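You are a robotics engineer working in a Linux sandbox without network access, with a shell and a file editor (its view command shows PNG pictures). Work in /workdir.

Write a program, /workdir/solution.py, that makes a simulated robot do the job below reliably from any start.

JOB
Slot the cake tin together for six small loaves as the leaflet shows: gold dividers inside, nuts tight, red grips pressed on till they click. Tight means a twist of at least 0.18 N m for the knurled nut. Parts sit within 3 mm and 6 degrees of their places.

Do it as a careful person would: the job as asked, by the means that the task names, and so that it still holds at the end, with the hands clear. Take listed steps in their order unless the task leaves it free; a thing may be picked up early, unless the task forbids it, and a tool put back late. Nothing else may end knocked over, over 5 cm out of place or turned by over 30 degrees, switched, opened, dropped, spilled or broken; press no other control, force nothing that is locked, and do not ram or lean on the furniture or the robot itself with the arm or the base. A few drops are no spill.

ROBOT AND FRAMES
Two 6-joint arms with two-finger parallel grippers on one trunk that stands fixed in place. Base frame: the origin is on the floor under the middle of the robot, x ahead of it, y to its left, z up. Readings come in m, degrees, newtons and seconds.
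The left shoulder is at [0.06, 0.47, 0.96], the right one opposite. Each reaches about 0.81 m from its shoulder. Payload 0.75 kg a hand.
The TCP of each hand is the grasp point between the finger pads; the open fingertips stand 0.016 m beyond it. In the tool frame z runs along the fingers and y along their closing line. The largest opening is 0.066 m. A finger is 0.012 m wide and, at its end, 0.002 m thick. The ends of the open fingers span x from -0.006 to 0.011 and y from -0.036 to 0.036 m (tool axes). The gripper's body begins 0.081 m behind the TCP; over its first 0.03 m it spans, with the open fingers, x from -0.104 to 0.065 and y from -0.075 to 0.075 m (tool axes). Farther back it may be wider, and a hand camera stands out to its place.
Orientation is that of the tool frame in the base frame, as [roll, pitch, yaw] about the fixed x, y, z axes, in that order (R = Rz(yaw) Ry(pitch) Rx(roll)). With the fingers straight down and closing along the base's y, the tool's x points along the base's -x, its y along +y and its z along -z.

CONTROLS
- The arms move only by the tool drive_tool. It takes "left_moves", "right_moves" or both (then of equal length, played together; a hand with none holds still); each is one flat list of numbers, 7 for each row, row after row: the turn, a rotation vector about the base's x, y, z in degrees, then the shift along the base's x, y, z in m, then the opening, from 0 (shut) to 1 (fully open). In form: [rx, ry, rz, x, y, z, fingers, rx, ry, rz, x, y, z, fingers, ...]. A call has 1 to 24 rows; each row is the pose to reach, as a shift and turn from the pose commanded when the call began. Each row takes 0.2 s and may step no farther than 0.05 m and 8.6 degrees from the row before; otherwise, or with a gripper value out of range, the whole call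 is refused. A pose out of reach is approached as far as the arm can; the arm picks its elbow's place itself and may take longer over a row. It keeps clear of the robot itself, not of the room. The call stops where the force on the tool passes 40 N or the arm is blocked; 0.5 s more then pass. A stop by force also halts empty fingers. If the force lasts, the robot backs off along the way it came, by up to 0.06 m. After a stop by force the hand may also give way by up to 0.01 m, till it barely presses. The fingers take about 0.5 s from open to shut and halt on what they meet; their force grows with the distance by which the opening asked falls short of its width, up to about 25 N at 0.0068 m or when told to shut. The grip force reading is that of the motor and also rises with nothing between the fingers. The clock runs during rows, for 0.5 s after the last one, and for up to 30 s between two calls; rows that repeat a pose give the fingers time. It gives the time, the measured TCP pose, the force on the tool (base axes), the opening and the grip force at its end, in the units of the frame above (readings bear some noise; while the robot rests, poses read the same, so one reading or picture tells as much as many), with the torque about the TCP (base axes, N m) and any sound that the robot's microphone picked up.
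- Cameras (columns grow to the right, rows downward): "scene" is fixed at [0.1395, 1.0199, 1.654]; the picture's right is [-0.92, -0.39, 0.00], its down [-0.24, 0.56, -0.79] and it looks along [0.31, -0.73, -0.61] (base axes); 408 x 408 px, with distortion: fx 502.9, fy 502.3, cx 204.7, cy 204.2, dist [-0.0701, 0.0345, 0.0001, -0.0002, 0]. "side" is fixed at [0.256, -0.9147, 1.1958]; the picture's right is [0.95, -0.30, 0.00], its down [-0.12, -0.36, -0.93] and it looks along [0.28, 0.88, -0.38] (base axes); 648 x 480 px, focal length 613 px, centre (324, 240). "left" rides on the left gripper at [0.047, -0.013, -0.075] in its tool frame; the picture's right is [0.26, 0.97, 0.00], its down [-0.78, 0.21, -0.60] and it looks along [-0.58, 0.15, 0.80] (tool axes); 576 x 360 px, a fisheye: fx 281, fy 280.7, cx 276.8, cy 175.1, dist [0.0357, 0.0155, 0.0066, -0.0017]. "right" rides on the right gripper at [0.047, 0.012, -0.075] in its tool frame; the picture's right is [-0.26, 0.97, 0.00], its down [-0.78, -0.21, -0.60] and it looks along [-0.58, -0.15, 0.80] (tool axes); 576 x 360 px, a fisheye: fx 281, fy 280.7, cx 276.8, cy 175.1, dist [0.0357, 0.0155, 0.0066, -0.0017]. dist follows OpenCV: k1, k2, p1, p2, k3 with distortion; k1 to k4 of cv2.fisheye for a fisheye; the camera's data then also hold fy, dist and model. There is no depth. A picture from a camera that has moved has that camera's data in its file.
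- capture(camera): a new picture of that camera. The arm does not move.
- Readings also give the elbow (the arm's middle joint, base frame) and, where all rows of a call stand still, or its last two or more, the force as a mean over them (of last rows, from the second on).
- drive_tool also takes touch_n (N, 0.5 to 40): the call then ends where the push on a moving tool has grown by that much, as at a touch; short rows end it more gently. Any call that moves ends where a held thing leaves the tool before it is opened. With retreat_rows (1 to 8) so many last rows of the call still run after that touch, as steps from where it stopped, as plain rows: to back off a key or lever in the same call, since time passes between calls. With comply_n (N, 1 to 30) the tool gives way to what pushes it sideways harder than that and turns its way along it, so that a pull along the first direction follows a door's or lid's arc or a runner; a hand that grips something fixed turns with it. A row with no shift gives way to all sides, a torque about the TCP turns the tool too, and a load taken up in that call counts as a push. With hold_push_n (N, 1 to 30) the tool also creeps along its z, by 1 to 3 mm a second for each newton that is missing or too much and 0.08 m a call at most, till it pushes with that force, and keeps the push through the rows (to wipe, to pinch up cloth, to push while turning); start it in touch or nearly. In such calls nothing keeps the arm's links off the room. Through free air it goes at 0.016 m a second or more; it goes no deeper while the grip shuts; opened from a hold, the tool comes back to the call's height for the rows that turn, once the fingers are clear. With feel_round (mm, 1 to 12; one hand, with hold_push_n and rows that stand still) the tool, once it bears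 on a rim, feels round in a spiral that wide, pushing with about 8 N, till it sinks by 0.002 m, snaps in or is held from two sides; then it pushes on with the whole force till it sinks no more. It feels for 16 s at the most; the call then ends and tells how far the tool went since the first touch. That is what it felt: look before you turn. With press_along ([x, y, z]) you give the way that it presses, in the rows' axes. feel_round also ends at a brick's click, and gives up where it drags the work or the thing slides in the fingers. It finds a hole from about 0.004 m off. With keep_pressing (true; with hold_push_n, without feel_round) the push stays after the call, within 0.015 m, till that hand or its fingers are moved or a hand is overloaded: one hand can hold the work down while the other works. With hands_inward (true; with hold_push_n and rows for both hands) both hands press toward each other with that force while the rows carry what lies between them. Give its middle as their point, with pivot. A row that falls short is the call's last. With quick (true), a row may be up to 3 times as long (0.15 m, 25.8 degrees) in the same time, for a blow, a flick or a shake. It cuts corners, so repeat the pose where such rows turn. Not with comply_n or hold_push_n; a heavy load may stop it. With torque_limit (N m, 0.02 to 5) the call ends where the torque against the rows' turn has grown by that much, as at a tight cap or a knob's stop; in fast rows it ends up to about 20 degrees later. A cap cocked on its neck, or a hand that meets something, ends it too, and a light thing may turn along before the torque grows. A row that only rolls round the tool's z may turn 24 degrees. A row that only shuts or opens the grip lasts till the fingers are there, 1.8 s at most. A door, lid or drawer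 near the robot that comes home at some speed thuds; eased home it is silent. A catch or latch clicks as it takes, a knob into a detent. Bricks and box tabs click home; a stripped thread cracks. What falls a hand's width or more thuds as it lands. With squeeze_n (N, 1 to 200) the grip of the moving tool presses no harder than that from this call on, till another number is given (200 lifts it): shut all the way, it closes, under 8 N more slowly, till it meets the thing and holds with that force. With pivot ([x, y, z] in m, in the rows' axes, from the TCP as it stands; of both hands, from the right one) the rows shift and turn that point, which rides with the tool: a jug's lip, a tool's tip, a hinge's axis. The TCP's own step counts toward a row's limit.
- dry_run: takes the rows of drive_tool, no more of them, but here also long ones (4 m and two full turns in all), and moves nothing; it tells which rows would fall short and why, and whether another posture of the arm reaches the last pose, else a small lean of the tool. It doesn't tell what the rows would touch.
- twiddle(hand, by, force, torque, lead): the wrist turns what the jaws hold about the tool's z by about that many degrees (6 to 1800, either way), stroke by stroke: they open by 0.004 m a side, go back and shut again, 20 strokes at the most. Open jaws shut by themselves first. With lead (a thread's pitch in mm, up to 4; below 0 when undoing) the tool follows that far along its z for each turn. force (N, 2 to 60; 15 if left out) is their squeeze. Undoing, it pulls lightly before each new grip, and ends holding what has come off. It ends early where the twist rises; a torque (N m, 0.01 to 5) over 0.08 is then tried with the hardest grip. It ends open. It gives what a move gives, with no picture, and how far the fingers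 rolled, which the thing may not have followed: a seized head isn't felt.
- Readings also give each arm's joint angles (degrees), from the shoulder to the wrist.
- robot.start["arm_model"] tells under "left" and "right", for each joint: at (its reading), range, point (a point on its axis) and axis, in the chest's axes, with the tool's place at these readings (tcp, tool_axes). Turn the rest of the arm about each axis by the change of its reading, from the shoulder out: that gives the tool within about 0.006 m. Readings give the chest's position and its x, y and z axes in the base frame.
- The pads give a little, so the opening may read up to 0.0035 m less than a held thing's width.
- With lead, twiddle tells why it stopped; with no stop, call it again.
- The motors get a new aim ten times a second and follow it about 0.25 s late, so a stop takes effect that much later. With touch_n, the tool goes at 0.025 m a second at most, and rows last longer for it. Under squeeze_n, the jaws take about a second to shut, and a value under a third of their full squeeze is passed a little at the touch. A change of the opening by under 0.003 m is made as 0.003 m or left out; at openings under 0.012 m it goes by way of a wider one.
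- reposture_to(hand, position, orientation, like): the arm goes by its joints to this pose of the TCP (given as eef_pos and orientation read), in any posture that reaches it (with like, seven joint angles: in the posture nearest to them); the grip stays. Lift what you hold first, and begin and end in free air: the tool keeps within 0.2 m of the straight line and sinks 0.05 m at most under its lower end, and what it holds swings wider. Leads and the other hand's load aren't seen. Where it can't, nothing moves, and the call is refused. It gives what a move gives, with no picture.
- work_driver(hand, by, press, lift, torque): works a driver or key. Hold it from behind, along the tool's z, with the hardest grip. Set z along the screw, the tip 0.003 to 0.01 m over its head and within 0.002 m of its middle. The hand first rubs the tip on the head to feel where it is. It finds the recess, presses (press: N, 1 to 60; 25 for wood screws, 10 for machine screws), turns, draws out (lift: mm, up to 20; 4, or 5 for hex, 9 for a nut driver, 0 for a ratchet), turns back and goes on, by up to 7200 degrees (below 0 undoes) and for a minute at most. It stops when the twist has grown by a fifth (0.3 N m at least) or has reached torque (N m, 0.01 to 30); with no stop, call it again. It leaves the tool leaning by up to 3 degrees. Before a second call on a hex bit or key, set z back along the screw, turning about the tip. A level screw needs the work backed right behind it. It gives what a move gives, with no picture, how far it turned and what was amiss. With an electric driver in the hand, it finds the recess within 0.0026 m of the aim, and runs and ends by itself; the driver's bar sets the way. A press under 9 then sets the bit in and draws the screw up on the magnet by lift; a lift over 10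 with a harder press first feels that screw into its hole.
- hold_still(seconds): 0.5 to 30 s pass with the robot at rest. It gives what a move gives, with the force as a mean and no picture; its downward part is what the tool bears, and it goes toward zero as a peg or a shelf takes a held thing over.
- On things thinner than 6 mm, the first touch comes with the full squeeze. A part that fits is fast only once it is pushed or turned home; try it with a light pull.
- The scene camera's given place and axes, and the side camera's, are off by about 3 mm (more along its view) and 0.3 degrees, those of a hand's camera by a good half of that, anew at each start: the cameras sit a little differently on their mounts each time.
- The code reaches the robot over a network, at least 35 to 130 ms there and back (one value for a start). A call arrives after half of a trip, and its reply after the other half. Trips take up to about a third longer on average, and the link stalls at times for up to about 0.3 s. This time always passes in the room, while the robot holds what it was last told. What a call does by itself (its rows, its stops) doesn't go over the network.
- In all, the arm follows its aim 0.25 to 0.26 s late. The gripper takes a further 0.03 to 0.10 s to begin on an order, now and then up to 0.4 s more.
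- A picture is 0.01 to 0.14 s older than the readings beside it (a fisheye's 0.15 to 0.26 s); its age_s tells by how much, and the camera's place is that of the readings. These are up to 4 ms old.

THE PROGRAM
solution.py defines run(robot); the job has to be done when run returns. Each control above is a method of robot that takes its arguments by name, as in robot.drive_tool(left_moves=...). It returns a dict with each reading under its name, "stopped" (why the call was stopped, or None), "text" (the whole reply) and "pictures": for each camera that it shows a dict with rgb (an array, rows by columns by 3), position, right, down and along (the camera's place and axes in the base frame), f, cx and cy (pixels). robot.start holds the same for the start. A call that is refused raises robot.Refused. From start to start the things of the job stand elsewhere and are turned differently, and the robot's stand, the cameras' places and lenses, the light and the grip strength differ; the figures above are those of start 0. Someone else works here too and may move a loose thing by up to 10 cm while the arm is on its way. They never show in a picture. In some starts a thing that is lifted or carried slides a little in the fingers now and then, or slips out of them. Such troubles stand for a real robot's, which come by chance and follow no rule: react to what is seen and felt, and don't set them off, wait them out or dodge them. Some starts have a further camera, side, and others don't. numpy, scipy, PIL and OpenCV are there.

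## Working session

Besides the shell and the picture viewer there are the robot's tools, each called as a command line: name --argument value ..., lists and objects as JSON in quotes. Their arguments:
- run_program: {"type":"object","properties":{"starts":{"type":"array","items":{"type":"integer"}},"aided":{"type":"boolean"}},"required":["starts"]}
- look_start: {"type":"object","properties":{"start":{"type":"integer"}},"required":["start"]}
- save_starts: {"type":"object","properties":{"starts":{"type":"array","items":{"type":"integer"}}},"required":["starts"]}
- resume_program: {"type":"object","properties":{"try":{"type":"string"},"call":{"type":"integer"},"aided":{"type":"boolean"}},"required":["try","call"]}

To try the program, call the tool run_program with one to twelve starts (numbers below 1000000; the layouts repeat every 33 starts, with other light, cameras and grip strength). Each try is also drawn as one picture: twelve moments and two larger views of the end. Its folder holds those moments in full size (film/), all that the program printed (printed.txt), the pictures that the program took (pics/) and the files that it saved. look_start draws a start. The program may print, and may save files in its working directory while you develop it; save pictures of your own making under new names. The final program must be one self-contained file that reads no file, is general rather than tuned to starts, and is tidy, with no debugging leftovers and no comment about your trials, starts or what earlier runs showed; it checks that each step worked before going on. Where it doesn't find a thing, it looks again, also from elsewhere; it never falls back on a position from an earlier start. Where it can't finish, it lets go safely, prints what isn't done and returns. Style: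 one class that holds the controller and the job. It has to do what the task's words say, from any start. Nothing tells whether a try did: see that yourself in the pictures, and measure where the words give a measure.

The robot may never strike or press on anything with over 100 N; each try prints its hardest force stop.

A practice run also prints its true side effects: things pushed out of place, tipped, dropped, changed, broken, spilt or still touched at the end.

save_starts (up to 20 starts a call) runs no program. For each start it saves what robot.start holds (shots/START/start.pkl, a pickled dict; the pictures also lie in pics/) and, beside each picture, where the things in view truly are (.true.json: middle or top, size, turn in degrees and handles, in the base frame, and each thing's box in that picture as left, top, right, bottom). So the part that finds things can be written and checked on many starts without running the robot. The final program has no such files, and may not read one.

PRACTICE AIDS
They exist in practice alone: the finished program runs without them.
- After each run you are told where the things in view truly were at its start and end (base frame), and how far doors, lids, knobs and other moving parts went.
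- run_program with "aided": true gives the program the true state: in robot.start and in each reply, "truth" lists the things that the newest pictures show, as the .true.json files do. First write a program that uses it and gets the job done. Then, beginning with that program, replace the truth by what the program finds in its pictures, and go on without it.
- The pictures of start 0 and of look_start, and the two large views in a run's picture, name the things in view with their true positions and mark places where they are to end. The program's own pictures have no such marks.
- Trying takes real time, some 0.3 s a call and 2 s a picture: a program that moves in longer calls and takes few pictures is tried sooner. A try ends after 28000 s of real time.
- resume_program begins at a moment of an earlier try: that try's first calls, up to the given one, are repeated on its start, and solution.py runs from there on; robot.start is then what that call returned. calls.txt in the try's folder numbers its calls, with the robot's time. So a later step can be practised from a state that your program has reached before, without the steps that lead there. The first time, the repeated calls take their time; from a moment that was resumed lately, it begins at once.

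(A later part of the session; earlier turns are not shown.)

run_program --starts '[54,56,57,59,60,94,63,65,85,95,79,69]' --aided true

```text
start 54: the program ran to its end; ended at 1772 s after 1253 calls; force stops 0; side effects: none; picture: runs/065_start54/film.png
truly, at the start (base frame, m): tin floor plate middle [0.54, 0.022, 0.782], turned -89.0 degrees; side wall middle [0.565, 0.33, 0.783], turned -90.0 degrees; side wall middle [0.675, 0.33, 0.783], turned -90.0 degrees; middle divider middle [0.62, 0.33, 0.783], turned -90.0 degrees; end wall middle [0.54, -0.184, 0.783], turned -3.0 degrees; end wall middle [0.533, -0.303, 0.783], turned -3.0 degrees; cross divider middle [0.536, -0.244, 0.783], turned -3.0 degrees; cross divider middle [0.529, -0.363, 0.783], turned -3.0 degrees; knurled nut middle [0.475, 0.438, 0.755], turned 151.0 degrees; knurled nut middle [0.425, 0.375, 0.755], turned 105.0 degrees; knurled nut middle [0.405, 0.289, 0.755], turned 85.0 degrees; knurled nut middle [0.456, 0.223, 0.755], turned -38.0 degrees; tin grip middle [0.417, 0.455, 0.756], turned -46.0 degrees; tin grip middle [0.508, 0.284, 0.756], turned 5.0 degrees; small wall stand middle [0.545, 0.33, 0.754], turned -90.0 degrees; large wall stand middle [0.535, -0.273, 0.754], turned -93.0 degrees
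truly, at the end (base frame, m): tin floor plate middle [0.452, 0.036, 0.782], turned 100.0 degrees; side wall middle [0.54, 0.052, 0.779], turned 100.0 degrees; side wall middle [0.364, 0.018, 0.779], turned 100.0 degrees; middle divider middle [0.452, 0.035, 0.779], turned 100.0 degrees; end wall middle [0.435, 0.123, 0.779], turned -169.0 degrees; end wall middle [0.468, -0.054, 0.779], turned -169.0 degrees; cross divider middle [0.447, 0.065, 0.779], turned -169.0 degrees; cross divider middle [0.457, 0.006, 0.779], turned -169.0 degrees; knurled nut middle [0.566, -0.044, 0.821], turned 138.0 degrees; knurled nut middle [0.372, -0.079, 0.821], turned -16.0 degrees; knurled nut middle [0.531, 0.15, 0.821], turned 52.0 degrees; knurled nut middle [0.337, 0.115, 0.821], turned 92.0 degrees; tin grip middle [0.364, 0.018, 0.812], turned -80.0 degrees; tin grip middle [0.54, 0.052, 0.812], turned -79.0 degrees; small wall stand middle [0.511, 0.333, 0.754], turned -91.0 degrees; large wall stand middle [0.533, -0.302, 0.754], turned -92.0 degrees
END wall 2.2 1.0 0.6 1.9 0.6 0.6 1.4 | nut 1.0 1.4 1.0 0.3 | grip 1.8 1.2 | tilt 1 | s 36 | l 28 ["365:a wall doesn't go down into its pl", '411:the wall has slipped out of the fi', "1401:the tin hasn't stayed still"]

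start 56: the program ran to its end; ended at 1582 s after 1102 calls; force stops 0; side effects: none; picture: runs/065_start56/film.png
truly, at the start (base frame, m): tin floor plate middle [0.517, -0.058, 0.782], turned -90.0 degrees; side wall middle [0.52, 0.229, 0.783], turned -92.0 degrees; side wall middle [0.63, 0.226, 0.783], turned -92.0 degrees; middle divider middle [0.575, 0.228, 0.783], turned -92.0 degrees; end wall middle [0.509, -0.267, 0.783], turned 1.0 degrees; end wall middle [0.511, -0.387, 0.783], turned 1.0 degrees; cross divider middle [0.51, -0.327, 0.783], turned 1.0 degrees; cross divider middle [0.512, -0.447, 0.783], turned 1.0 degrees; knurled nut middle [0.337, 0.309, 0.754], turned -99.0 degrees; knurled nut middle [0.342, 0.249, 0.755], turned 24.0 degrees; knurled nut middle [0.476, 0.168, 0.755], turned 178.0 degrees; knurled nut middle [0.366, 0.094, 0.754], turned -10.0 degrees; tin grip middle [0.469, 0.365, 0.756], turned 43.0 degrees; tin grip middle [0.424, 0.158, 0.756], turned 121.0 degrees; small wall stand middle [0.5, 0.23, 0.754], turned -92.0 degrees; large wall stand middle [0.51, -0.357, 0.754], turned -89.0 degrees
truly, at the end (base frame, m): tin floor plate middle [0.39, -0.073, 0.782], turned 112.0 degrees; side wall middle [0.473, -0.039, 0.779], turned 112.0 degrees; side wall middle [0.306, -0.107, 0.779], turned 112.0 degrees; middle divider middle [0.39, -0.073, 0.779], turned 112.0 degrees; end wall middle [0.355, 0.01, 0.779], turned -158.0 degrees; end wall middle [0.424, -0.157, 0.779], turned -158.0 degrees; cross divider middle [0.378, -0.045, 0.779], turned -158.0 degrees; cross divider middle [0.401, -0.101, 0.779], turned -158.0 degrees; knurled nut middle [0.261, -0.019, 0.821], turned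 -59.0 degrees; knurled nut middle [0.518, -0.126, 0.821], turned -24.0 degrees; knurled nut middle [0.444, 0.056, 0.821], turned 138.0 degrees; knurled nut middle [0.336, -0.201, 0.821], turned -105.0 degrees; tin grip middle [0.473, -0.039, 0.812], turned -68.0 degrees; tin grip middle [0.306, -0.107, 0.812], turned 111.0 degrees; large wall stand middle [0.51, -0.397, 0.754], turned -88.0 degrees; small wall stand middle [0.5, 0.23, 0.754], turned -92.0 degrees
END wall 0.8 0.2 0.4 0.9 0.7 0.5 0.8 | nut 1.6 0.3 0.3 1.2 | grip 1.2 1.0 | tilt 0 | s 3 | l 39

start 57: the program ran to its end; ended at 1624 s after 1007 calls; force stops 0; side effects: none; picture: runs/065_start57/film.png
truly, at the start (base frame, m): tin floor plate middle [0.531, 0.099, 0.782], turned -86.0 degrees; side wall middle [0.565, 0.38, 0.783], turned -90.0 degrees; side wall middle [0.675, 0.38, 0.783], turned -90.0 degrees; middle divider middle [0.62, 0.38, 0.783], turned -90.0 degrees; end wall middle [0.529, -0.132, 0.783], turned 7.0 degrees; end wall middle [0.542, -0.252, 0.783], turned 7.0 degrees; cross divider middle [0.535, -0.192, 0.783], turned 7.0 degrees; cross divider middle [0.549, -0.311, 0.783], turned 7.0 degrees; knurled nut middle [0.504, 0.422, 0.755], turned 68.0 degrees; knurled nut middle [0.391, 0.41, 0.755], turned 119.0 degrees; knurled nut middle [0.425, 0.347, 0.755], turned -90.0 degrees; knurled nut middle [0.375, 0.278, 0.752], turned 52.0 degrees; tin grip middle [0.508, 0.489, 0.756], turned 51.0 degrees; tin grip middle [0.506, 0.322, 0.756], turned -109.0 degrees; small wall stand middle [0.545, 0.38, 0.754], turned -90.0 degrees; large wall stand middle [0.539, -0.222, 0.754], turned -83.0 degrees
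truly, at the end (base frame, m): tin floor plate middle [0.459, 0.1, 0.782], turned 112.0 degrees; side wall middle [0.542, 0.134, 0.779], turned 112.0 degrees; side wall middle [0.376, 0.065, 0.779], turned 112.0 degrees; middle divider middle [0.459, 0.099, 0.779], turned 112.0 degrees; end wall middle [0.424, 0.183, 0.779], turned -157.0 degrees; end wall middle [0.493, 0.016, 0.779], turned -157.0 degrees; cross divider middle [0.447, 0.127, 0.779], turned -157.0 degrees; cross divider middle [0.47, 0.072, 0.779], turned -157.0 degrees; knurled nut middle [0.33, 0.153, 0.821], turned 161.0 degrees; knurled nut middle [0.513, 0.228, 0.821], turned 178.0 degrees; knurled nut middle [0.588, 0.046, 0.821], turned -177.0 degrees; knurled nut middle [0.405, -0.029, 0.821], turned -102.0 degrees; tin grip middle [0.41, 0.343, 0.759], turned -20.0 degrees; tin grip middle [0.484, 0.369, 0.756], turned -115.0 degrees; large wall stand middle [0.541, -0.236, 0.754], turned -82.0 degrees; small wall stand middle [0.529, 0.424, 0.754], turned -96.0 degrees
CRASH 1624s KeyboardInterrupt() script:2946/persist:2861/persist:2694/logged:2860/tb:2865

start 59: the program ran to its end; ended at 1548 s after 1082 calls; force stops 0; side effects: none; picture: runs/065_start59/film.png
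truly, at the start (base frame, m): tin floor plate middle [0.491, 0.023, 0.782], turned -89.0 degrees; side wall middle [0.514, 0.327, 0.783], turned -90.0 degrees; side wall middle [0.624, 0.327, 0.783], turned -90.0 degrees; middle divider middle [0.569, 0.327, 0.783], turned -90.0 degrees; end wall middle [0.49, -0.17, 0.783], turned -3.0 degrees; end wall middle [0.483, -0.29, 0.783], turned -3.0 degrees; cross divider middle [0.486, -0.23, 0.783], turned -3.0 degrees; cross divider middle [0.479, -0.349, 0.783], turned -3.0 degrees; knurled nut middle [0.414, 0.46, 0.755], turned -60.0 degrees; knurled nut middle [0.328, 0.421, 0.753], turned -141.0 degrees; knurled nut middle [0.374, 0.293, 0.755], turned -90.0 degrees; knurled nut middle [0.401, 0.204, 0.755], turned 10.0 degrees; tin grip middle [0.448, 0.411, 0.756], turned 9.0 degrees; tin grip middle [0.427, 0.299, 0.756], turned 8.0 degrees; small wall stand middle [0.494, 0.326, 0.754], turned -90.0 degrees; large wall stand middle [0.485, -0.26, 0.754], turned -93.0 degrees
truly, at the end (base frame, m): tin floor plate middle [0.391, 0.058, 0.782], turned 172.0 degrees; side wall middle [0.403, 0.147, 0.779], turned 172.0 degrees; side wall middle [0.377, -0.031, 0.779], turned 172.0 degrees; middle divider middle [0.39, 0.058, 0.779], turned 172.0 degrees; end wall middle [0.3, 0.07, 0.779], turned -98.0 degrees; end wall middle [0.479, 0.045, 0.779], turned -98.0 degrees; cross divider middle [0.36, 0.062, 0.779], turned -98.0 degrees; cross divider middle [0.42, 0.053, 0.779], turned -98.0 degrees; knurled nut middle [0.475, -0.053, 0.821], turned -156.0 degrees; knurled nut middle [0.28, -0.026, 0.821], turned -94.0 degrees; knurled nut middle [0.502, 0.142, 0.821], turned -31.0 degrees; knurled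 nut middle [0.307, 0.169, 0.821], turned 146.0 degrees; tin grip middle [0.403, 0.147, 0.812], turned -8.0 degrees; tin grip middle [0.377, -0.031, 0.812], turned -9.0 degrees; small wall stand middle [0.494, 0.326, 0.754], turned -90.0 degrees; large wall stand middle [0.483, -0.297, 0.754], turned -92.0 degrees
END wall 1.8 1.0 0.3 1.9 1.3 1.2 1.4 | nut 0.9 0.9 0.9 0.9 | grip 1.5 1.0 | tilt 0 | s 3 | l 38

start 60: the program ran to its end; ended at 1756 s after 1267 calls; force stops 0; side effects: none; picture: runs/065_start60/film.png
truly, at the start (base frame, m): tin floor plate middle [0.577, -0.065, 0.782], turned -90.0 degrees; side wall middle [0.565, 0.23, 0.783], turned -90.0 degrees; side wall middle [0.675, 0.23, 0.783], turned -90.0 degrees; middle divider middle [0.62, 0.23, 0.783], turned -90.0 degrees; end wall middle [0.55, -0.273, 0.783], turned 2.0 degrees; end wall middle [0.553, -0.393, 0.783], turned 2.0 degrees; cross divider middle [0.551, -0.333, 0.783], turned 2.0 degrees; cross divider middle [0.555, -0.453, 0.783], turned 2.0 degrees; knurled nut middle [0.477, 0.425, 0.747], turned 73.0 degrees; knurled nut middle [0.37, 0.31, 0.747], turned 158.0 degrees; knurled nut middle [0.387, 0.166, 0.755], turned -114.0 degrees; knurled nut middle [0.418, 0.1, 0.755], turned -56.0 degrees; tin grip middle [0.371, 0.256, 0.753], turned 9.0 degrees; tin grip middle [0.46, 0.204, 0.756], turned -50.0 degrees; small wall stand middle [0.545, 0.23, 0.754], turned -90.0 degrees; large wall stand middle [0.552, -0.363, 0.754], turned -88.0 degrees
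truly, at the end (base frame, m): tin floor plate middle [0.422, -0.072, 0.782], turned 128.0 degrees; side wall middle [0.493, -0.017, 0.779], turned 128.0 degrees; side wall middle [0.35, -0.127, 0.779], turned 128.0 degrees; middle divider middle [0.422, -0.072, 0.779], turned 128.0 degrees; end wall middle [0.366, 0.0, 0.779], turned -142.0 degrees; end wall middle [0.476, -0.143, 0.779], turned -143.0 degrees; cross divider middle [0.403, -0.048, 0.779], turned -142.0 degrees; cross divider middle [0.44, -0.096, 0.779], turned -142.0 degrees; knurled nut middle [0.44, 0.066, 0.821], turned 52.0 degrees; knurled nut middle [0.404, -0.21, 0.821], turned 16.0 degrees; knurled nut middle [0.56, -0.09, 0.821], turned -157.0 degrees; knurled nut middle [0.284, -0.054, 0.821], turned 33.0 degrees; tin grip middle [0.35, -0.127, 0.812], turned 127.0 degrees; tin grip middle [0.493, -0.017, 0.812], turned -53.0 degrees; large wall stand middle [0.553, -0.395, 0.754], turned -87.0 degrees; small wall stand middle [0.527, 0.23, 0.754], turned -91.0 degrees
END wall 1.0 0.2 0.3 1.2 0.7 0.5 1.2 | nut 1.1 1.1 1.1 1.1 | grip 1.2 1.0 | tilt 0 | s 20 | l 31 ['508:the wall has slipped out of the fi', "1470:the tin hasn't stayed still"]

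start 94: the program ran to its end; ended at 1726 s after 1225 calls; force stops 0; side effects: none; picture: runs/065_start94/film.png
truly, at the start (base frame, m): tin floor plate middle [0.611, -0.026, 0.782], turned -86.0 degrees; side wall middle [0.615, 0.28, 0.783], turned -90.0 degrees; side wall middle [0.725, 0.28, 0.783], turned -90.0 degrees; middle divider middle [0.67, 0.28, 0.783], turned -90.0 degrees; end wall middle [0.585, -0.233, 0.783], turned 7.0 degrees; end wall middle [0.599, -0.352, 0.783], turned 7.0 degrees; cross divider middle [0.592, -0.292, 0.783], turned 7.0 degrees; cross divider middle [0.606, -0.412, 0.783], turned 7.0 degrees; knurled nut middle [0.563, 0.386, 0.755], turned 114.0 degrees; knurled nut middle [0.565, 0.313, 0.755], turned 9.0 degrees; knurled nut middle [0.453, 0.214, 0.755], turned 0.0 degrees; knurled nut middle [0.473, 0.151, 0.755], turned -115.0 degrees; tin grip middle [0.456, 0.483, 0.748], turned 71.0 degrees; tin grip middle [0.567, 0.244, 0.756], turned 66.0 degrees; large wall stand middle [0.595, -0.322, 0.754], turned -83.0 degrees
truly, at the end (base frame, m): tin floor plate middle [0.454, -0.009, 0.782], turned 115.0 degrees; side wall middle [0.536, 0.029, 0.779], turned 115.0 degrees; side wall middle [0.372, -0.046, 0.779], turned 115.0 degrees; middle divider middle [0.454, -0.009, 0.779], turned 115.0 degrees; end wall middle [0.416, 0.072, 0.779], turned -155.0 degrees; end wall middle [0.492, -0.091, 0.779], turned -155.0 degrees; cross divider middle [0.441, 0.018, 0.779], turned -155.0 degrees; cross divider middle [0.466, -0.035, 0.779], turned -155.0 degrees; knurled nut middle [0.585, -0.056, 0.821], turned 39.0 degrees; knurled nut middle [0.407, -0.14, 0.821], turned -108.0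 degrees; knurled nut middle [0.501, 0.122, 0.821], turned -20.0 degrees; knurled nut middle [0.323, 0.038, 0.821], turned 53.0 degrees; tin grip middle [0.536, 0.029, 0.812], turned 115.0 degrees; tin grip middle [0.372, -0.046, 0.812], turned 115.0 degrees; small wall stand middle [0.566, 0.296, 0.754], turned -93.0 degrees; large wall stand middle [0.596, -0.328, 0.754], turned -83.0 degrees
END wall 0.9 0.2 0.4 0.7 0.5 1.4 0.4 | nut 1.3 1.3 1.3 1.3 | grip 1.3 1.0 | tilt 0 | s 35 | l 6

start 63: the program ran to its end; ended at 1567 s after 1049 calls; force stops 0; side effects: none; picture: runs/065_start63/film.png
truly, at the start (base frame, m): tin floor plate middle [0.458, -0.1, 0.782], turned -90.0 degrees; side wall middle [0.467, 0.223, 0.783], turned -89.0 degrees; side wall middle [0.577, 0.225, 0.783], turned -89.0 degrees; middle divider middle [0.522, 0.224, 0.783], turned -89.0 degrees; end wall middle [0.451, -0.285, 0.783], turned 0.0 degrees; end wall middle [0.451, -0.405, 0.783], turned 0.0 degrees; cross divider middle [0.451, -0.345, 0.783], turned 0.0 degrees; cross divider middle [0.451, -0.465, 0.783], turned 0.0 degrees; knurled nut middle [0.274, 0.289, 0.751], turned -61.0 degrees; knurled nut middle [0.316, 0.349, 0.755], turned -51.0 degrees; knurled nut middle [0.298, 0.176, 0.755], turned 68.0 degrees; knurled nut middle [0.365, 0.121, 0.755], turned -156.0 degrees; tin grip middle [0.422, 0.31, 0.756], turned 50.0 degrees; tin grip middle [0.427, 0.192, 0.756], turned 25.0 degrees; small wall stand middle [0.447, 0.223, 0.754], turned -89.0 degrees; large wall stand middle [0.451, -0.375, 0.754], turned -90.0 degrees
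truly, at the end (base frame, m): tin floor plate middle [0.389, -0.079, 0.782], turned 117.0 degrees; side wall middle [0.47, -0.038, 0.779], turned 117.0 degrees; side wall middle [0.309, -0.119, 0.779], turned 117.0 degrees; middle divider middle [0.389, -0.079, 0.779], turned 117.0 degrees; end wall middle [0.349, 0.002, 0.779], turned -153.0 degrees; end wall middle [0.43, -0.159, 0.779], turned -153.0 degrees; cross divider middle [0.376, -0.053, 0.779], turned -153.0 degrees; cross divider middle [0.403, -0.106, 0.779], turned -153.0 degrees; knurled nut middle [0.433, 0.053, 0.821], turned -19.0 degrees; knurled nut middle [0.522, -0.123, 0.821], turned 111.0 degrees; knurled nut middle [0.257, -0.036, 0.821], turned -107.0 degrees; knurled nut middle [0.346, -0.212, 0.821], turned 62.0 degrees; tin grip middle [0.309, -0.119, 0.812], turned -63.0 degrees; tin grip middle [0.47, -0.038, 0.812], turned -63.0 degrees; large wall stand middle [0.451, -0.401, 0.754], turned -89.0 degrees; small wall stand middle [0.447, 0.227, 0.754], turned -89.0 degrees
END wall 0.6 0.2 0.9 0.7 1.0 0.6 0.8 | nut 0.3 1.0 1.4 1.1 | grip 1.1 1.2 | tilt 0 | s 6 | l 26

start 65: the program ran to its end; ended at 1669 s after 1123 calls; force stops 0; side effects: none; picture: runs/065_start65/film.png
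truly, at the start (base frame, m): tin floor plate middle [0.503, -0.046, 0.782], turned -88.0 degrees; side wall middle [0.515, 0.28, 0.783], turned -90.0 degrees; side wall middle [0.625, 0.28, 0.783], turned -90.0 degrees; middle divider middle [0.57, 0.28, 0.783], turned -90.0 degrees; end wall middle [0.507, -0.234, 0.783], turned -1.0 degrees; end wall middle [0.505, -0.354, 0.783], turned -1.0 degrees; cross divider middle [0.506, -0.294, 0.783], turned -1.0 degrees; cross divider middle [0.504, -0.414, 0.783], turned -1.0 degrees; knurled nut middle [0.437, 0.476, 0.747], turned 5.0 degrees; knurled nut middle [0.478, 0.425, 0.752], turned -20.0 degrees; knurled nut middle [0.336, 0.25, 0.755], turned 128.0 degrees; knurled nut middle [0.405, 0.136, 0.752], turned -44.0 degrees; tin grip middle [0.441, 0.364, 0.756], turned -45.0 degrees; tin grip middle [0.437, 0.205, 0.756], turned -87.0 degrees; small wall stand middle [0.495, 0.28, 0.754], turned -90.0 degrees; large wall stand middle [0.505, -0.324, 0.754], turned -91.0 degrees
truly, at the end (base frame, m): tin floor plate middle [0.401, 0.039, 0.782], turned 88.0 degrees; side wall middle [0.492, 0.034, 0.779], turned 88.0 degrees; side wall middle [0.311, 0.041, 0.779], turned 88.0 degrees; middle divider middle [0.401, 0.038, 0.779], turned 88.0 degrees; end wall middle [0.404, 0.128, 0.779], turned 178.0 degrees; end wall middle [0.398, -0.052, 0.779], turned 178.0 degrees; cross divider middle [0.402, 0.068, 0.779], turned 178.0 degrees; cross divider middle [0.4, 0.008, 0.779], turned 178.0 degrees; knurled nut middle [0.503, 0.134, 0.821], turned -42.0 degrees; knurled nut middle [0.306, 0.141, 0.821], turned 106.0 degrees; knurled nut middle [0.299, -0.056, 0.821], turned 23.0 degrees; knurled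 nut middle [0.496, -0.063, 0.821], turned 88.0 degrees; tin grip middle [0.492, 0.034, 0.812], turned -93.0 degrees; tin grip middle [0.311, 0.041, 0.812], turned -93.0 degrees; large wall stand middle [0.506, -0.349, 0.754], turned -91.0 degrees; small wall stand middle [0.503, 0.314, 0.754], turned -95.0 degrees
END wall 1.2 1.0 2.1 1.0 1.0 1.0 1.1 | nut 0.7 0.7 0.7 0.7 | grip 1.1 1.9 | tilt 0 | s 37 | l 24 ['269:the wall has slipped out of the fi', '389:the wall has slipped out of the fi', "1172:the tin hasn't stayed still"]

start 85: the program ran to its end; ended at 1660 s after 1142 calls; force stops 0; side effects: none; picture: runs/065_start85/film.png
truly, at the start (base frame, m): tin floor plate middle [0.577, -0.008, 0.782], turned -95.0 degrees; side wall middle [0.615, 0.28, 0.783], turned -90.0 degrees; side wall middle [0.725, 0.28, 0.783], turned -90.0 degrees; middle divider middle [0.67, 0.28, 0.783], turned -90.0 degrees; end wall middle [0.571, -0.23, 0.783], turned 11.0 degrees; end wall middle [0.593, -0.348, 0.783], turned 11.0 degrees; cross divider middle [0.582, -0.289, 0.783], turned 11.0 degrees; cross divider middle [0.604, -0.407, 0.783], turned 11.0 degrees; knurled nut middle [0.533, 0.488, 0.747], turned 63.0 degrees; knurled nut middle [0.565, 0.329, 0.755], turned -70.0 degrees; knurled nut middle [0.475, 0.247, 0.755], turned -90.0 degrees; knurled nut middle [0.427, 0.189, 0.752], turned 109.0 degrees; tin grip middle [0.575, 0.397, 0.756], turned -84.0 degrees; tin grip middle [0.55, 0.234, 0.756], turned -139.0 degrees; small wall stand middle [0.595, 0.28, 0.754], turned -90.0 degrees; large wall stand middle [0.587, -0.318, 0.754], turned -79.0 degrees
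truly, at the end (base frame, m): tin floor plate middle [0.516, -0.033, 0.782], turned 141.0 degrees; side wall middle [0.574, 0.036, 0.779], turned 141.0 degrees; side wall middle [0.459, -0.103, 0.779], turned 141.0 degrees; middle divider middle [0.516, -0.034, 0.779], turned 141.0 degrees; end wall middle [0.446, 0.023, 0.779], turned -130.0 degrees; end wall middle [0.586, -0.092, 0.779], turned -129.0 degrees; cross divider middle [0.493, -0.015, 0.779], turned -129.0 degrees; cross divider middle [0.539, -0.053, 0.779], turned -130.0 degrees; knurled nut middle [0.377, -0.047, 0.821], turned 169.0 degrees; knurled nut middle [0.655, -0.019, 0.821], turned -89.0 degrees; knurled nut middle [0.502, 0.105, 0.821], turned -49.0 degrees; knurled nut middle [0.53, -0.172, 0.821], turned 13.0 degrees; tin grip middle [0.574, 0.036, 0.812], turned 141.0 degrees; tin grip middle [0.459, -0.103, 0.812], turned -39.0 degrees; small wall stand middle [0.56, 0.282, 0.754], turned -90.0 degrees; large wall stand middle [0.591, -0.329, 0.754], turned -79.0 degrees
END wall 0.6 1.0 1.0 1.3 1.1 1.0 1.9 | nut 0.6 1.4 0.6 0.6 | grip 1.0 1.2 | tilt 0 | s 38 | l 11

start 95: the program ran to its end; ended at 1018 s after 804 calls; force stops 0; side effects: tin floor is still touched; tin nut3 is still touched; picture: runs/065_start95/film.png
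truly, at the start (base frame, m): tin floor plate middle [0.554, 0.008, 0.782], turned -89.0 degrees; side wall middle [0.565, 0.28, 0.783], turned -90.0 degrees; side wall middle [0.675, 0.28, 0.783], turned -90.0 degrees; middle divider middle [0.62, 0.28, 0.783], turned -90.0 degrees; end wall middle [0.521, -0.218, 0.783], turned -1.0 degrees; end wall middle [0.519, -0.338, 0.783], turned -1.0 degrees; cross divider middle [0.52, -0.278, 0.783], turned -1.0 degrees; cross divider middle [0.518, -0.398, 0.783], turned -1.0 degrees; knurled nut middle [0.464, 0.375, 0.755], turned 0.0 degrees; knurled nut middle [0.467, 0.483, 0.747], turned -72.0 degrees; knurled nut middle [0.495, 0.244, 0.755], turned -82.0 degrees; knurled nut middle [0.374, 0.163, 0.752], turned -48.0 degrees; tin grip middle [0.593, 0.357, 0.756], turned -97.0 degrees; tin grip middle [0.478, 0.208, 0.756], turned 1.0 degrees; small wall stand middle [0.545, 0.28, 0.754], turned -90.0 degrees; large wall stand middle [0.519, -0.308, 0.754], turned -91.0 degrees
truly, at the end (base frame, m): tin floor plate middle [0.431, -0.003, 0.782], turned -101.0 degrees; side wall middle [0.343, 0.013, 0.779], turned -101.0 degrees; side wall middle [0.52, -0.02, 0.779], turned -101.0 degrees; middle divider middle [0.431, -0.004, 0.779], turned -101.0 degrees; end wall middle [0.415, -0.092, 0.779], turned -11.0 degrees; end wall middle [0.448, 0.085, 0.779], turned -11.0 degrees; cross divider middle [0.426, -0.033, 0.779], turned -11.0 degrees; cross divider middle [0.437, 0.026, 0.779], turned -11.0 degrees; knurled nut middle [0.546, 0.075, 0.821], turned -1.0 degrees; knurled nut middle [0.467, 0.483, 0.747], turned -72.0 degrees; knurled nut middle [0.461, 0.255, 0.755], turned -82.0 degrees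; knurled nut middle [0.353, 0.112, 0.862], turned -24.0 degrees; tin grip middle [0.559, 0.367, 0.756], turned -98.0 degrees; tin grip middle [0.444, 0.219, 0.756], turned 1.0 degrees; large wall stand middle [0.52, -0.343, 0.754], turned -90.0 degrees; small wall stand middle [0.511, 0.291, 0.754], turned -90.0 degrees
CRASH 1017s KeyboardInterrupt() script:2946/persist:2861/persist:2694/logged:2860/tb:2865

start 79: the program ran to its end; ended at 1832 s after 1291 calls; force stops 0; side effects: none; picture: runs/065_start79/film.png
truly, at the start (base frame, m): tin floor plate middle [0.584, -0.109, 0.782], turned -92.0 degrees; side wall middle [0.615, 0.18, 0.783], turned -90.0 degrees; side wall middle [0.725, 0.18, 0.783], turned -90.0 degrees; middle divider middle [0.67, 0.18, 0.783], turned -90.0 degrees; end wall middle [0.593, -0.327, 0.783], turned -4.0 degrees; end wall middle [0.585, -0.446, 0.783], turned -4.0 degrees; cross divider middle [0.589, -0.386, 0.783], turned -4.0 degrees; cross divider middle [0.581, -0.506, 0.783], turned -4.0 degrees; knurled nut middle [0.451, 0.283, 0.755], turned -177.0 degrees; knurled nut middle [0.553, 0.247, 0.755], turned -115.0 degrees; knurled nut middle [0.45, 0.111, 0.755], turned -3.0 degrees; knurled nut middle [0.507, 0.052, 0.755], turned -119.0 degrees; tin grip middle [0.48, 0.345, 0.748], turned 62.0 degrees; tin grip middle [0.543, 0.125, 0.759], turned -90.0 degrees; small wall stand middle [0.595, 0.18, 0.754], turned -90.0 degrees
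truly, at the end (base frame, m): tin floor plate middle [0.475, -0.073, 0.782], turned 162.0 degrees; side wall middle [0.504, 0.012, 0.779], turned 162.0 degrees; side wall middle [0.447, -0.159, 0.779], turned 162.0 degrees; middle divider middle [0.475, -0.073, 0.779], turned 161.0 degrees; end wall middle [0.39, -0.045, 0.779], turned -109.0 degrees; end wall middle [0.561, -0.102, 0.779], turned -109.0 degrees; cross divider middle [0.447, -0.064, 0.779], turned -109.0 degrees; cross divider middle [0.503, -0.083, 0.779], turned -109.0 degrees; knurled nut middle [0.6, -0.011, 0.821], turned 147.0 degrees; knurled nut middle [0.538, -0.197, 0.821], turned 142.0 degrees; knurled nut middle [0.413, 0.052, 0.821], turned 28.0 degrees; knurled nut middle [0.351, -0.135, 0.821], turned 58.0 degrees; tin grip middle [0.504, 0.012, 0.812], turned -19.0 degrees; tin grip middle [0.447, -0.159, 0.812], turned -18.0 degrees; large wall stand middle [0.585, -0.454, 0.754], turned -93.0 degrees
END wall 1.0 0.2 0.5 0.8 0.7 0.7 0.8 | nut 0.6 0.6 1.4 1.6 | grip 1.4 1.1 | tilt 0 | s 34 | l 38 ["487:a wall doesn't go down into its pl"]

start 69: the program ran to its end; ended at 1467 s after 998 calls; force stops 0; side effects: none; picture: runs/065_start69/film.png
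truly, at the start (base frame, m): tin floor plate middle [0.476, -0.026, 0.782], turned -87.0 degrees; side wall middle [0.515, 0.28, 0.783], turned -90.0 degrees; side wall middle [0.625, 0.28, 0.783], turned -90.0 degrees; middle divider middle [0.57, 0.28, 0.783], turned -90.0 degrees; end wall middle [0.505, -0.223, 0.783], turned -1.0 degrees; end wall middle [0.504, -0.343, 0.783], turned -1.0 degrees; cross divider middle [0.505, -0.283, 0.783], turned -1.0 degrees; cross divider middle [0.503, -0.403, 0.783], turned -1.0 degrees; knurled nut middle [0.519, 0.477, 0.747], turned 177.0 degrees; knurled nut middle [0.366, 0.464, 0.747], turned 74.0 degrees; knurled nut middle [0.375, 0.247, 0.755], turned -90.0 degrees; knurled nut middle [0.414, 0.154, 0.755], turned -114.0 degrees; tin grip middle [0.402, 0.405, 0.756], turned -54.0 degrees; tin grip middle [0.454, 0.206, 0.756], turned -32.0 degrees; small wall stand middle [0.495, 0.28, 0.754], turned -90.0 degrees; large wall stand middle [0.504, -0.313, 0.754], turned -91.0 degrees
truly, at the end (base frame, m): tin floor plate middle [0.385, 0.026, 0.782], turned -1.0 degrees; side wall middle [0.383, -0.065, 0.779], turned -1.0 degrees; side wall middle [0.388, 0.115, 0.779], turned -1.0 degrees; middle divider middle [0.386, 0.025, 0.779], turned -1.0 degrees; end wall middle [0.476, 0.023, 0.779], turned 88.0 degrees; end wall middle [0.295, 0.027, 0.779], turned 88.0 degrees; cross divider middle [0.415, 0.025, 0.779], turned 88.0 degrees; cross divider middle [0.356, 0.026, 0.779], turned 88.0 degrees; knurled nut middle [0.285, -0.07, 0.821], turned -39.0 degrees; knurled nut middle [0.486, 0.122, 0.821], turned -167.0 degrees; knurled nut middle [0.289, 0.127, 0.821], turned 27.0 degrees; knurled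 nut middle [0.481, -0.075, 0.821], turned 56.0 degrees; tin grip middle [0.388, 0.115, 0.812], turned -2.0 degrees; tin grip middle [0.383, -0.065, 0.812], turned 0.0 degrees; large wall stand middle [0.503, -0.346, 0.754], turned -90.0 degrees; small wall stand middle [0.503, 0.296, 0.754], turned -94.0 degrees
END wall 1.2 1.4 1.1 1.3 0.3 1.3 1.3 | nut 1.6 0.7 0.7 0.7 | grip 1.5 1.4 | tilt 1 | s 20 | l 33
```

```bash
cd /workdir; sed -n '/checkpoint 7/,$p' runs/065_start57/log.txt | cut -c1-240; echo ------; sed -n '/checkpoint 6/,$p' runs/065_start95/log.txt | cut -c1-240
```

```text
== checkpoint 7 call 898 t=1413
1413s #898 move grip [483.  372.8 755.9] [ -19.  -161.2   -0.1] y20.5 t90
1413s #898  moved False [(array([506.2, 541.4, 747.9]), '[ 4.2  7.4 -8.1] y0.0 t90')]
1413s #898 move grip [483.  372.8 755.9] [ -19.  -161.2   -0.1] y20.5 t90
1413s #898  moved False [(array([506.2, 541.4, 747.9]), '[ 4.2  7.4 -8.1] y0.0 t90')]
1413s #898 move grip [483.  372.8 755.9] [ -19.  -161.2   -0.1] y20.5 t90
1413s #898  moved False [(array([506.2, 541.4, 747.9]), '[ 4.2  7.4 -8.1] y0.0 t90')]
1413s #898 move grip [479.6 328.8 756.3] [ -22.4 -205.2    0.3] y23.2 t90
1413s #898  moved False [(array([506.2, 541.4, 747.9]), '[ 4.2  7.4 -8.1] y0.0 t90')]
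1413s #898 move grip [479.6 328.8 756.3] [ -22.4 -205.2    0.3] y23.2 t90
1413s #898  moved False [(array([506.2, 541.4, 747.9]), '[ 4.2  7.4 -8.1] y0.0 t90')]
1413s #898 move grip [479.6 328.8 756.3] [ -22.4 -205.2    0.3] y23.2 t90
1413s #898  moved False [(array([506.2, 541.4, 747.9]), '[ 4.2  7.4 -8.1] y0.0 t90')]
1413s #898 move grip [488.9 496.4 756. ] [-13.1 -37.6  -0. ] y3.2 t90
   look 901 l 0.18 n54 strain 2.1 17 - - - - - - - - - - - - -
1421s #901   look_again grip [488.9 496.4 756. ] lean -36 calls 3 None | old [-13.1 -37.6  -0. ] y3.2 t90
1421s #901  moved False [(array([499. , 539.9, 751.3]), '[-3.   5.9 -4.7] y-1.4 t90')]
1421s #901 move grip [499.  539.9 751.3] [-3.   5.9 -4.7] y-1.4 t90
   look 903 l 0.13 n65 strain 1.5 12 - - - - - - - - - - - - -
1448s #915   lower left -2.6 [-0.9  0.4] Fz 2.3
1454s #920  moved True [(array([411. , 290.2, 759.5]), '[-6.  19.2 11.5] y-1.6 t90')]
1454s #920 move grip [411.  290.2 759.5] [-6.  19.2 11.5] y-1.6 t90
1521s #943   lower left 5.1 [-0.4 -2.1] Fz 19.7
   look 948 l 0.36 n111 strain 1.4 29 - 80 - - - - - - - - - - -
1526s #948  moved True [(array([416.6, 404.9, 759.7]), '[-2.4  3.9  0.7] y0.5 t180')]
1526s #948 move grip [483.2 372.7 755.9] [-0.8  3.7 -0.1] y0.5 t90
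1526s #948  moved False [(array([416.6, 404.9, 759.7]), '[-2.4  3.9  0.7] y0.5 t180')]
1526s #948 move grip [483.2 372.7 755.9] [-0.8  3.7 -0.1] y0.5 t90
1526s #948  moved False [(array([416.6, 404.9, 759.7]), '[-2.4  3.9  0.7] y0.5 t180')]
1526s #948 move grip [483.2 372.7 755.9] [-0.8  3.7 -0.1] y0.5 t90
1526s #948  moved False [(array([416.6, 404.9, 759.7]), '[-2.4  3.9  0.7] y0.5 t180')]
1526s #948 !! RuntimeError grips:2743/fit_grip_on:2878/fit_grip_on:2595/fetch:1856
Trouble: can't get hold of a grip
1538s #955 recovered [-0.5  3.5 -0. ] y0.6 t0
== checkpoint 7 call 956 t=1541
1541s #956 move grip [483.  371.5 755.9] [-1.   2.5 -0.1] y-2.0 t90
1541s #956  moved False [(array([417.9, 406.5, 759.7]), '[-1.1  5.5  0.7] y-1.9 t180')]
1541s #956 move grip [483.  371.5 755.9] [-1.   2.5 -0.1] y-2.0 t90
1541s #956  moved False [(array([417.9, 406.5, 759.7]), '[-1.1  5.5  0.7] y-1.9 t180')]
1541s #956 move grip [483.  371.5 755.9] [-1.   2.5 -0.1] y-2.0 t90
1541s #956  moved False [(array([417.9, 406.5, 759.7]), '[-1.1  5.5  0.7] y-1.9 t180')]
1541s #956 move grip [477.7 327.8 756.3] [ -6.3 -41.2   0.3] y0.7 t90
1541s #956  moved False [(array([417.9, 406.5, 759.7]), '[-1.1  5.5  0.7] y-1.9 t180')]
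1541s #956 move grip [477.7 327.8 756.3] [ -6.3 -41.2   0.3] y0.7 t90
1541s #956  moved False [(array([417.9, 406.5, 759.7]), '[-1.1  5.5  0.7] y-1.9 t180')]
1541s #956 move grip [477.7 327.8 756.3] [ -6.3 -41.2   0.3] y0.7 t90
1541s #956  moved False [(array([417.9, 406.5, 759.7]), '[-1.1  5.5  0.7] y-1.9 t180')]
1541s #956 move grip [417.9 406.5 759.7] [-1.1  5.5  0.7] y-1.9 t180
1584s #971  close False [('l', '0.0', array([ 0.1,  0. , -0. ]))]
1588s #975   look_again grip [417.4 404.7 759.3] lean -36 calls 2 None | old [ 7.4 61.7  0.3] y9.3 t180
1588s #975  moved False [(array([484.8, 372.2, 755.9]), '[ 0.8  3.2 -0.1] y-2.4 t90')]
1588s #975 move grip [484.8 372.2 755.9] [ 0.8  3.2 -0.1] y-2.4 t90
1588s #975  moved False [(array([484.8, 372.2, 755.9]), '[ 0.8  3.2 -0.1] y-2.4 t90')]
1588s #975 move grip [484.8 372.2 755.9] [ 0.8  3.2 -0.1] y-2.4 t90
1588s #975  moved False [(array([484.8, 372.2, 755.9]), '[ 0.8  3.2 -0.1] y-2.4 t90')]
1588s #975 move grip [479.1 328.4 756.3] [ -4.9 -40.6   0.3] y0.2 t90
1588s #975  moved False [(array([484.8, 372.2, 755.9]), '[ 0.8  3.2 -0.1] y-2.4 t90')]
1588s #975 move grip [479.1 328.4 756.3] [ -4.9 -40.6   0.3] y0.2 t90
1588s #975  moved False [(array([484.8, 372.2, 755.9]), '[ 0.8  3.2 -0.1] y-2.4 t90')]
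1588s #975 move grip [479.1 328.4 756.3] [ -4.9 -40.6   0.3] y0.2 t90
1588s #975  moved False [(array([484.8, 372.2, 755.9]), '[ 0.8  3.2 -0.1] y-2.4 t90')]
1588s #975 !! RuntimeError grips:2743/fit_grip_on:2878/fit_grip_on:2595/fetch:1856
Trouble: can't get hold of a grip
1598s #982 recovered [-0.5  3.5 -0. ] y0.5 t0
== checkpoint 7 call 983 t=1600
1600s #983 move grip [483.2 371.3 755.9] [-0.8  2.3 -0.1] y-2.5 t90
1600s #983  moved False [(array([483.2, 371.3, 755.9]), '[-0.8  2.3 -0.1] y-2.5 t90')]
1600s #983 move grip [483.2 371.3 755.9] [-0.8  2.3 -0.1] y-2.5 t90
1600s #983  moved False [(array([483.2, 371.3, 755.9]), '[-0.8  2.3 -0.1] y-2.5 t90')]
1600s #983 move grip [483.2 371.3 755.9] [-0.8  2.3 -0.1] y-2.5 t90
1600s #983  moved False [(array([483.2, 371.3, 755.9]), '[-0.8  2.3 -0.1] y-2.5 t90')]
1600s #983 move grip [477.5 327.5 756.3] [ -6.5 -41.5   0.3] y0.2 t90
1600s #983  moved False [(array([483.2, 371.3, 755.9]), '[-0.8  2.3 -0.1] y-2.5 t90')]
1600s #983 move grip [477.5 327.5 756.3] [ -6.5 -41.5   0.3] y0.2 t90
1600s #983  moved False [(array([483.2, 371.3, 755.9]), '[-0.8  2.3 -0.1] y-2.5 t90')]
1600s #983 move grip [477.5 327.5 756.3] [ -6.5 -41.5   0.3] y0.2 t90
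1600s #983  moved False [(array([483.2, 371.3, 755.9]), '[-0.8  2.3 -0.1] y-2.5 t90')]
1600s #983 move grip [483.2 371.3 755.9] [-0.8  2.3 -0.1] y-2.5 t90
1600s #983  moved False [(array([483.2, 371.3, 755.9]), '[-0.8  2.3 -0.1] y-2.5 t90')]
1600s #983 move grip [483.2 371.3 755.9] [-0.8  2.3 -0.1] y-2.5 t90
1600s #983  moved False [(array([483.2, 371.3, 755.9]), '[-0.8  2.3 -0.1] y-2.5 t90')]
1600s #983 move grip [483.2 371.3 755.9] [-0.8  2.3 -0.1] y-2.5 t90
1600s #983  moved False [(array([483.2, 371.3, 755.9]), '[-0.8  2.3 -0.1] y-2.5 t90')]
1600s #983 move grip [477.5 327.5 756.3] [ -6.5 -41.5   0.3] y0.2 t90
1600s #983  moved False [(array([483.2, 371.3, 755.9]), '[-0.8  2.3 -0.1] y-2.5 t90')]
1600s #983 move grip [477.5 327.5 756.3] [ -6.5 -41.5   0.3] y0.2 t90
1600s #983  moved False [(array([483.2, 371.3, 755.9]), '[-0.8  2.3 -0.1] y-2.5 t90')]
1600s #983 move grip [477.5 327.5 756.3] [ -6.5 -41.5   0.3] y0.2 t90
1600s #983  moved False [(array([483.2, 371.3, 755.9]), '[-0.8  2.3 -0.1] y-2.5 t90')]
1600s #983 !! RuntimeError grips:2743/fit_grip_on:2878/fit_grip_on:2595/fetch:1856
Trouble: can't get hold of a grip
1606s #990 recovered [-0.6  3.6 -0. ] y0.5 t0
== checkpoint 7 call 991 t=1608
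1608s #991 move grip [483.2 370.7 755.9] [-0.8  1.7 -0.1] y-2.5 t90
1608s #991  moved False [(array([483.2, 370.7, 755.9]), '[-0.8  1.7 -0.1] y-2.5 t90')]
1608s #991 move grip [483.2 370.7 755.9] [-0.8  1.7 -0.1] y-2.5 t90
1608s #991  moved False [(array([483.2, 370.7, 755.9]), '[-0.8  1.7 -0.1] y-2.5 t90')]
1608s #991 move grip [483.2 370.7 755.9] [-0.8  1.7 -0.1] y-2.5 t90
1608s #991  moved False [(array([483.2, 370.7, 755.9]), '[-0.8  1.7 -0.1] y-2.5 t90')]
1608s #991 move grip [477.5 327.  756.3] [ -6.5 -42.    0.3] y0.2 t90
1608s #991  moved False [(array([483.2, 370.7, 755.9]), '[-0.8  1.7 -0.1] y-2.5 t90')]
1608s #991 move grip [477.5 327.  756.3] [ -6.5 -42.    0.3] y0.2 t90
1608s #991  moved False [(array([483.2, 370.7, 755.9]), '[-0.8  1.7 -0.1] y-2.5 t90')]
1608s #991 move grip [477.5 327.  756.3] [ -6.5 -42.    0.3] y0.2 t90
1608s #991  moved False [(array([483.2, 370.7, 755.9]), '[-0.8  1.7 -0.1] y-2.5 t90')]
1608s #991 move grip [483.2 370.7 755.9] [-0.8  1.7 -0.1] y-2.5 t90
1608s #991  moved False [(array([483.2, 370.7, 755.9]), '[-0.8  1.7 -0.1] y-2.5 t90')]
1608s #991 move grip [483.2 370.7 755.9] [-0.8  1.7 -0.1] y-2.5 t90
1608s #991  moved False [(array([483.2, 370.7, 755.9]), '[-0.8  1.7 -0.1] y-2.5 t90')]
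1608s #991 move grip [483.2 370.7 755.9] [-0.8  1.7 -0.1] y-2.5 t90
1608s #991  moved False [(array([483.2, 370.7, 755.9]), '[-0.8  1.7 -0.1] y-2.5 t90')]
1608s #991 move grip [477.5 327.  756.3] [ -6.5 -42.    0.3] y0.2 t90
1608s #991  moved False [(array([483.2, 370.7, 755.9]), '[-0.8  1.7 -0.1] y-2.5 t90')]
1608s #991 move grip [477.5 327.  756.3] [ -6.5 -42.    0.3] y0.2 t90
1608s #991  moved False [(array([483.2, 370.7, 755.9]), '[-0.8  1.7 -0.1] y-2.5 t90')]
1608s #991 move grip [477.5 327.  756.3] [ -6.5 -42.    0.3] y0.2 t90
1608s #991  moved False [(array([483.2, 370.7, 755.9]), '[-0.8  1.7 -0.1] y-2.5 t90')]
1608s #991 !! RuntimeError grips:2743/fit_grip_on:2878/fit_grip_on:2595/fetch:1856
Trouble: can't get hold of a grip
1614s #998 recovered [-0.6  3.9 -0. ] y0.6 t0
== checkpoint 7 call 999 t=1616
1616s #999 move grip [483.  370.8 755.9] [-1.   1.8 -0.1] y-2.4 t90
1616s #999  moved False [(array([483. , 370.8, 755.9]), '[-1.   1.8 -0.1] y-2.4 t90')]
1616s #999 move grip [483.  370.8 755.9] [-1.   1.8 -0.1] y-2.4 t90
1616s #999  moved False [(array([483. , 370.8, 755.9]), '[-1.   1.8 -0.1] y-2.4 t90')]
1616s #999 move grip [483.  370.8 755.9] [-1.   1.8 -0.1] y-2.4 t90
1616s #999  moved False [(array([483. , 370.8, 755.9]), '[-1.   1.8 -0.1] y-2.4 t90')]
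1616s #999 move grip [477.4 327.1 756.3] [ -6.6 -41.9   0.3] y0.3 t90
1616s #999  moved False [(array([483. , 370.8, 755.9]), '[-1.   1.8 -0.1] y-2.4 t90')]
1616s #999 move grip [477.4 327.1 756.3] [ -6.6 -41.9   0.3] y0.3 t90
1616s #999  moved False [(array([483. , 370.8, 755.9]), '[-1.   1.8 -0.1] y-2.4 t90')]
1616s #999 move grip [477.4 327.1 756.3] [ -6.6 -41.9   0.3] y0.3 t90
1616s #999  moved False [(array([483. , 370.8, 755.9]), '[-1.   1.8 -0.1] y-2.4 t90')]
1616s #999 move grip [483.  370.8 755.9] [-1.   1.8 -0.1] y-2.4 t90
1616s #999  moved False [(array([483. , 370.8, 755.9]), '[-1.   1.8 -0.1] y-2.4 t90')]
1616s #999 move grip [483.  370.8 755.9] [-1.   1.8 -0.1] y-2.4 t90
1616s #999  moved False [(array([483. , 370.8, 755.9]), '[-1.   1.8 -0.1] y-2.4 t90')]
1616s #999 move grip [483.  370.8 755.9] [-1.   1.8 -0.1] y-2.4 t90
1616s #999  moved False [(array([483. , 370.8, 755.9]), '[-1.   1.8 -0.1] y-2.4 t90')]
1616s #999 move grip [477.4 327.1 756.3] [ -6.6 -41.9   0.3] y0.3 t90
1616s #999  moved False [(array([483. , 370.8, 755.9]), '[-1.   1.8 -0.1] y-2.4 t90')]
1616s #999 move grip [477.4 327.1 756.3] [ -6.6 -41.9   0.3] y0.3 t90
1616s #999  moved False [(array([483. , 370.8, 755.9]), '[-1.   1.8 -0.1] y-2.4 t90')]
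1616s #999 move grip [477.4 327.1 756.3] [ -6.6 -41.9   0.3] y0.3 t90
1616s #999  moved False [(array([483. , 370.8, 755.9]), '[-1.   1.8 -0.1] y-2.4 t90')]
1616s #999 !! RuntimeError grips:2743/fit_grip_on:2878/fit_grip_on:2595/fetch:1856
Trouble: can't get hold of a grip
1622s #1006 recovered [-0.5  3.6 -0. ] y0.5 t0
== checkpoint 7 call 1007 t=1624
1624s #1007 move grip [483.  370.4 755.9] [-1.   1.4 -0.1] y-2.5 t90
1624s #1007  moved False [(array([483. , 370.4, 755.9]), '[-1.   1.4 -0.1] y-2.5 t90')]
1624s #1007 move grip [483.  370.4 755.9] [-1.   1.4 -0.1] y-2.5 t90
1624s #1007  moved False [(array([483. , 370.4, 755.9]), '[-1.   1.4 -0.1] y-2.5 t90')]
1624s #1007 move grip [483.  370.4 755.9] [-1.   1.4 -0.1] y-2.5 t90
1624s #1007  moved False [(array([483. , 370.4, 755.9]), '[-1.   1.4 -0.1] y-2.5 t90')]
1624s #1007 move grip [477.3 326.6 756.3] [ -6.7 -42.4   0.3] y0.1 t90
1624s #1007  moved False [(array([483. , 370.4, 755.9]), '[-1.   1.4 -0.1] y-2.5 t90')]
1624s #1007 move grip [477.3 326.6 756.3] [ -6.7 -42.4   0.3] y0.1 t90
1624s #1007  moved False [(array([483. , 370.4, 755.9]), '[-1.   1.4 -0.1] y-2.5 t90')]
1624s #1007 move grip [477.3 326.6 756.3] [ -6.7 -42.4   0.3] y0.1 t90
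1624s #1007  moved False [(array([483. , 370.4, 755.9]), '[-1.   1.4 -0.1] y-2.5 t90')]
1624s #1007 move grip [483.  370.4 755.9] [-1.   1.4 -0.1] y-2.5 t90
1624s #1007  moved False [(array([483. , 370.4, 755.9]), '[-1.   1.4 -0.1] y-2.5 t90')]
1624s #1007 move grip [483.  370.4 755.9] [-1.   1.4 -0.1] y-2.5 t90
1624s #1007  moved False [(array([483. , 370.4, 755.9]), '[-1.   1.4 -0.1] y-2.5 t90')]
1624s #1007 move grip [483.  370.4 755.9] [-1.   1.4 -0.1] y-2.5 t90
1624s #1007  moved False [(array([483. , 370.4, 755.9]), '[-1.   1.4 -0.1] y-2.5 t90')]
1624s #1007 move grip [477.3 326.6 756.3] [ -6.7 -42.4   0.3] y0.1 t90
1624s #1007  moved False [(array([483. , 370.4, 755.9]), '[-1.   1.4 -0.1] y-2.5 t90')]
1624s #1007 move grip [477.3 326.6 756.3] [ -6.7 -42.4   0.3] y0.1 t90
1624s #1007  moved False [(array([483. , 370.4, 755.9]), '[-1.   1.4 -0.1] y-2.5 t90')]
1624s #1007 move grip [477.3 326.6 756.3] [ -6.7 -42.4   0.3] y0.1 t90
1624s #1007  moved False [(array([483. , 370.4, 755.9]), '[-1.   1.4 -0.1] y-2.5 t90')]
1624s #1007 !! RuntimeError grips:2743/fit_grip_on:2878/fit_grip_on:2595/fetch:1856
CRASH 1624s KeyboardInterrupt() script:2946/persist:2861/persist:2694/logged:2860/tb:2865
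end calls 1007 t 1624.3
------
== checkpoint 6 call 565 t=689
 729s #603   lower left 7.8 [2.2 0.2] Fz 11.7
 742s #617   lower left 4.0 [ 0.4 -1. ] Fz 12.8
 749s #622   started True [0.8 1.1] gap 0.6 up 1.2 n828
 850s #675    (-3) 6.3 (+2) 5.7 (-1) 5.5 (-1) 4.5 (-0) 3.4 (+1) 2.5 (-0) -158:26/25 -156:30/24 -153:31/27 -150:26/27 | z 0.7 twist 0.24 walk [-0.3  0.5  0.1] gap 25.9
 854s #681 nut True ['-', '-', '-', '99@821'] [ 2.  -1.4 -0. ] y0.1 t0 grid [ 0.2 -0.4  0.2] max 1.3
== checkpoint 6 call 682 t=855
 855s #684  offset 0.1 grid [ 0.2 -0.4  0.2] max 1.3
 890s #706 turned [424.2  -4.2] 76 off [ 8.6 -1. ] 2.8 [ 2.8 -2.2 -0. ] y-0.1 t0 ['-', '-', '-', '99@821']
   [stop] 916s row 5 (left hand): the held thing left the tool; the commanded p
 917s #726 !! RuntimeError nuts:2739/fit_nut_on:2913/fit_nut_on:2495/carry:2873/carry:1451/fly:2876/fly:1441/drive:1399/send:1338
Trouble: the nut has slipped out of the fingers
 929s #735   search 1 views  ['g[ 2.7 -0.4  0.2] ', 'n[ 2.1 -1.8  0.3] ', 'n[ 2.8 -0.7  0.4] ', 'n[ 1.9 -0.9  0.3] ', 'g[ 1.9 -1.6 -0.1] ']
 929s #735 recovered [ 2.5 -1.9 -0. ] y0.1 t0
== checkpoint 6 call 736 t=934
 934s #738  offset 0.2 grid [-0.  -0.6  0.2] max 1.2
 946s #749  close False [('l', '0.0', array([ 2.7, -2.1,  2.2]))]
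 953s #755   search 1 views  ['g[2.8 0.6 0.2] ', 'n[ 3.  -0.9  0.3] ', 'n[ 2.4 -1.4  0.4] ', 'n[ 2.7 -0.5  0.4] ', 'g[ 2.2 -1.2 -0.1] ']
 953s #755   look_again nut [388.6 270.2 754.5] lean -0 calls 4 None | old [-46.4 -27.8  -0.5] y83.0 t0
 999s #790   lower left 6.3 [-0.7 -0.2] Fz 12.9
1006s #795   started False [5.7 3.8] gap 3.0 up 5.2 n834
1017s #804 !! RuntimeError nuts:2739/fit_nut_on:2913/fit_nut_on:2496/set_nut:2361/see_held:2849/see_held:2177
CRASH 1017s KeyboardInterrupt() script:2946/persist:2861/persist:2694/logged:2860/tb:2865
end calls 804 t 1017.3
```

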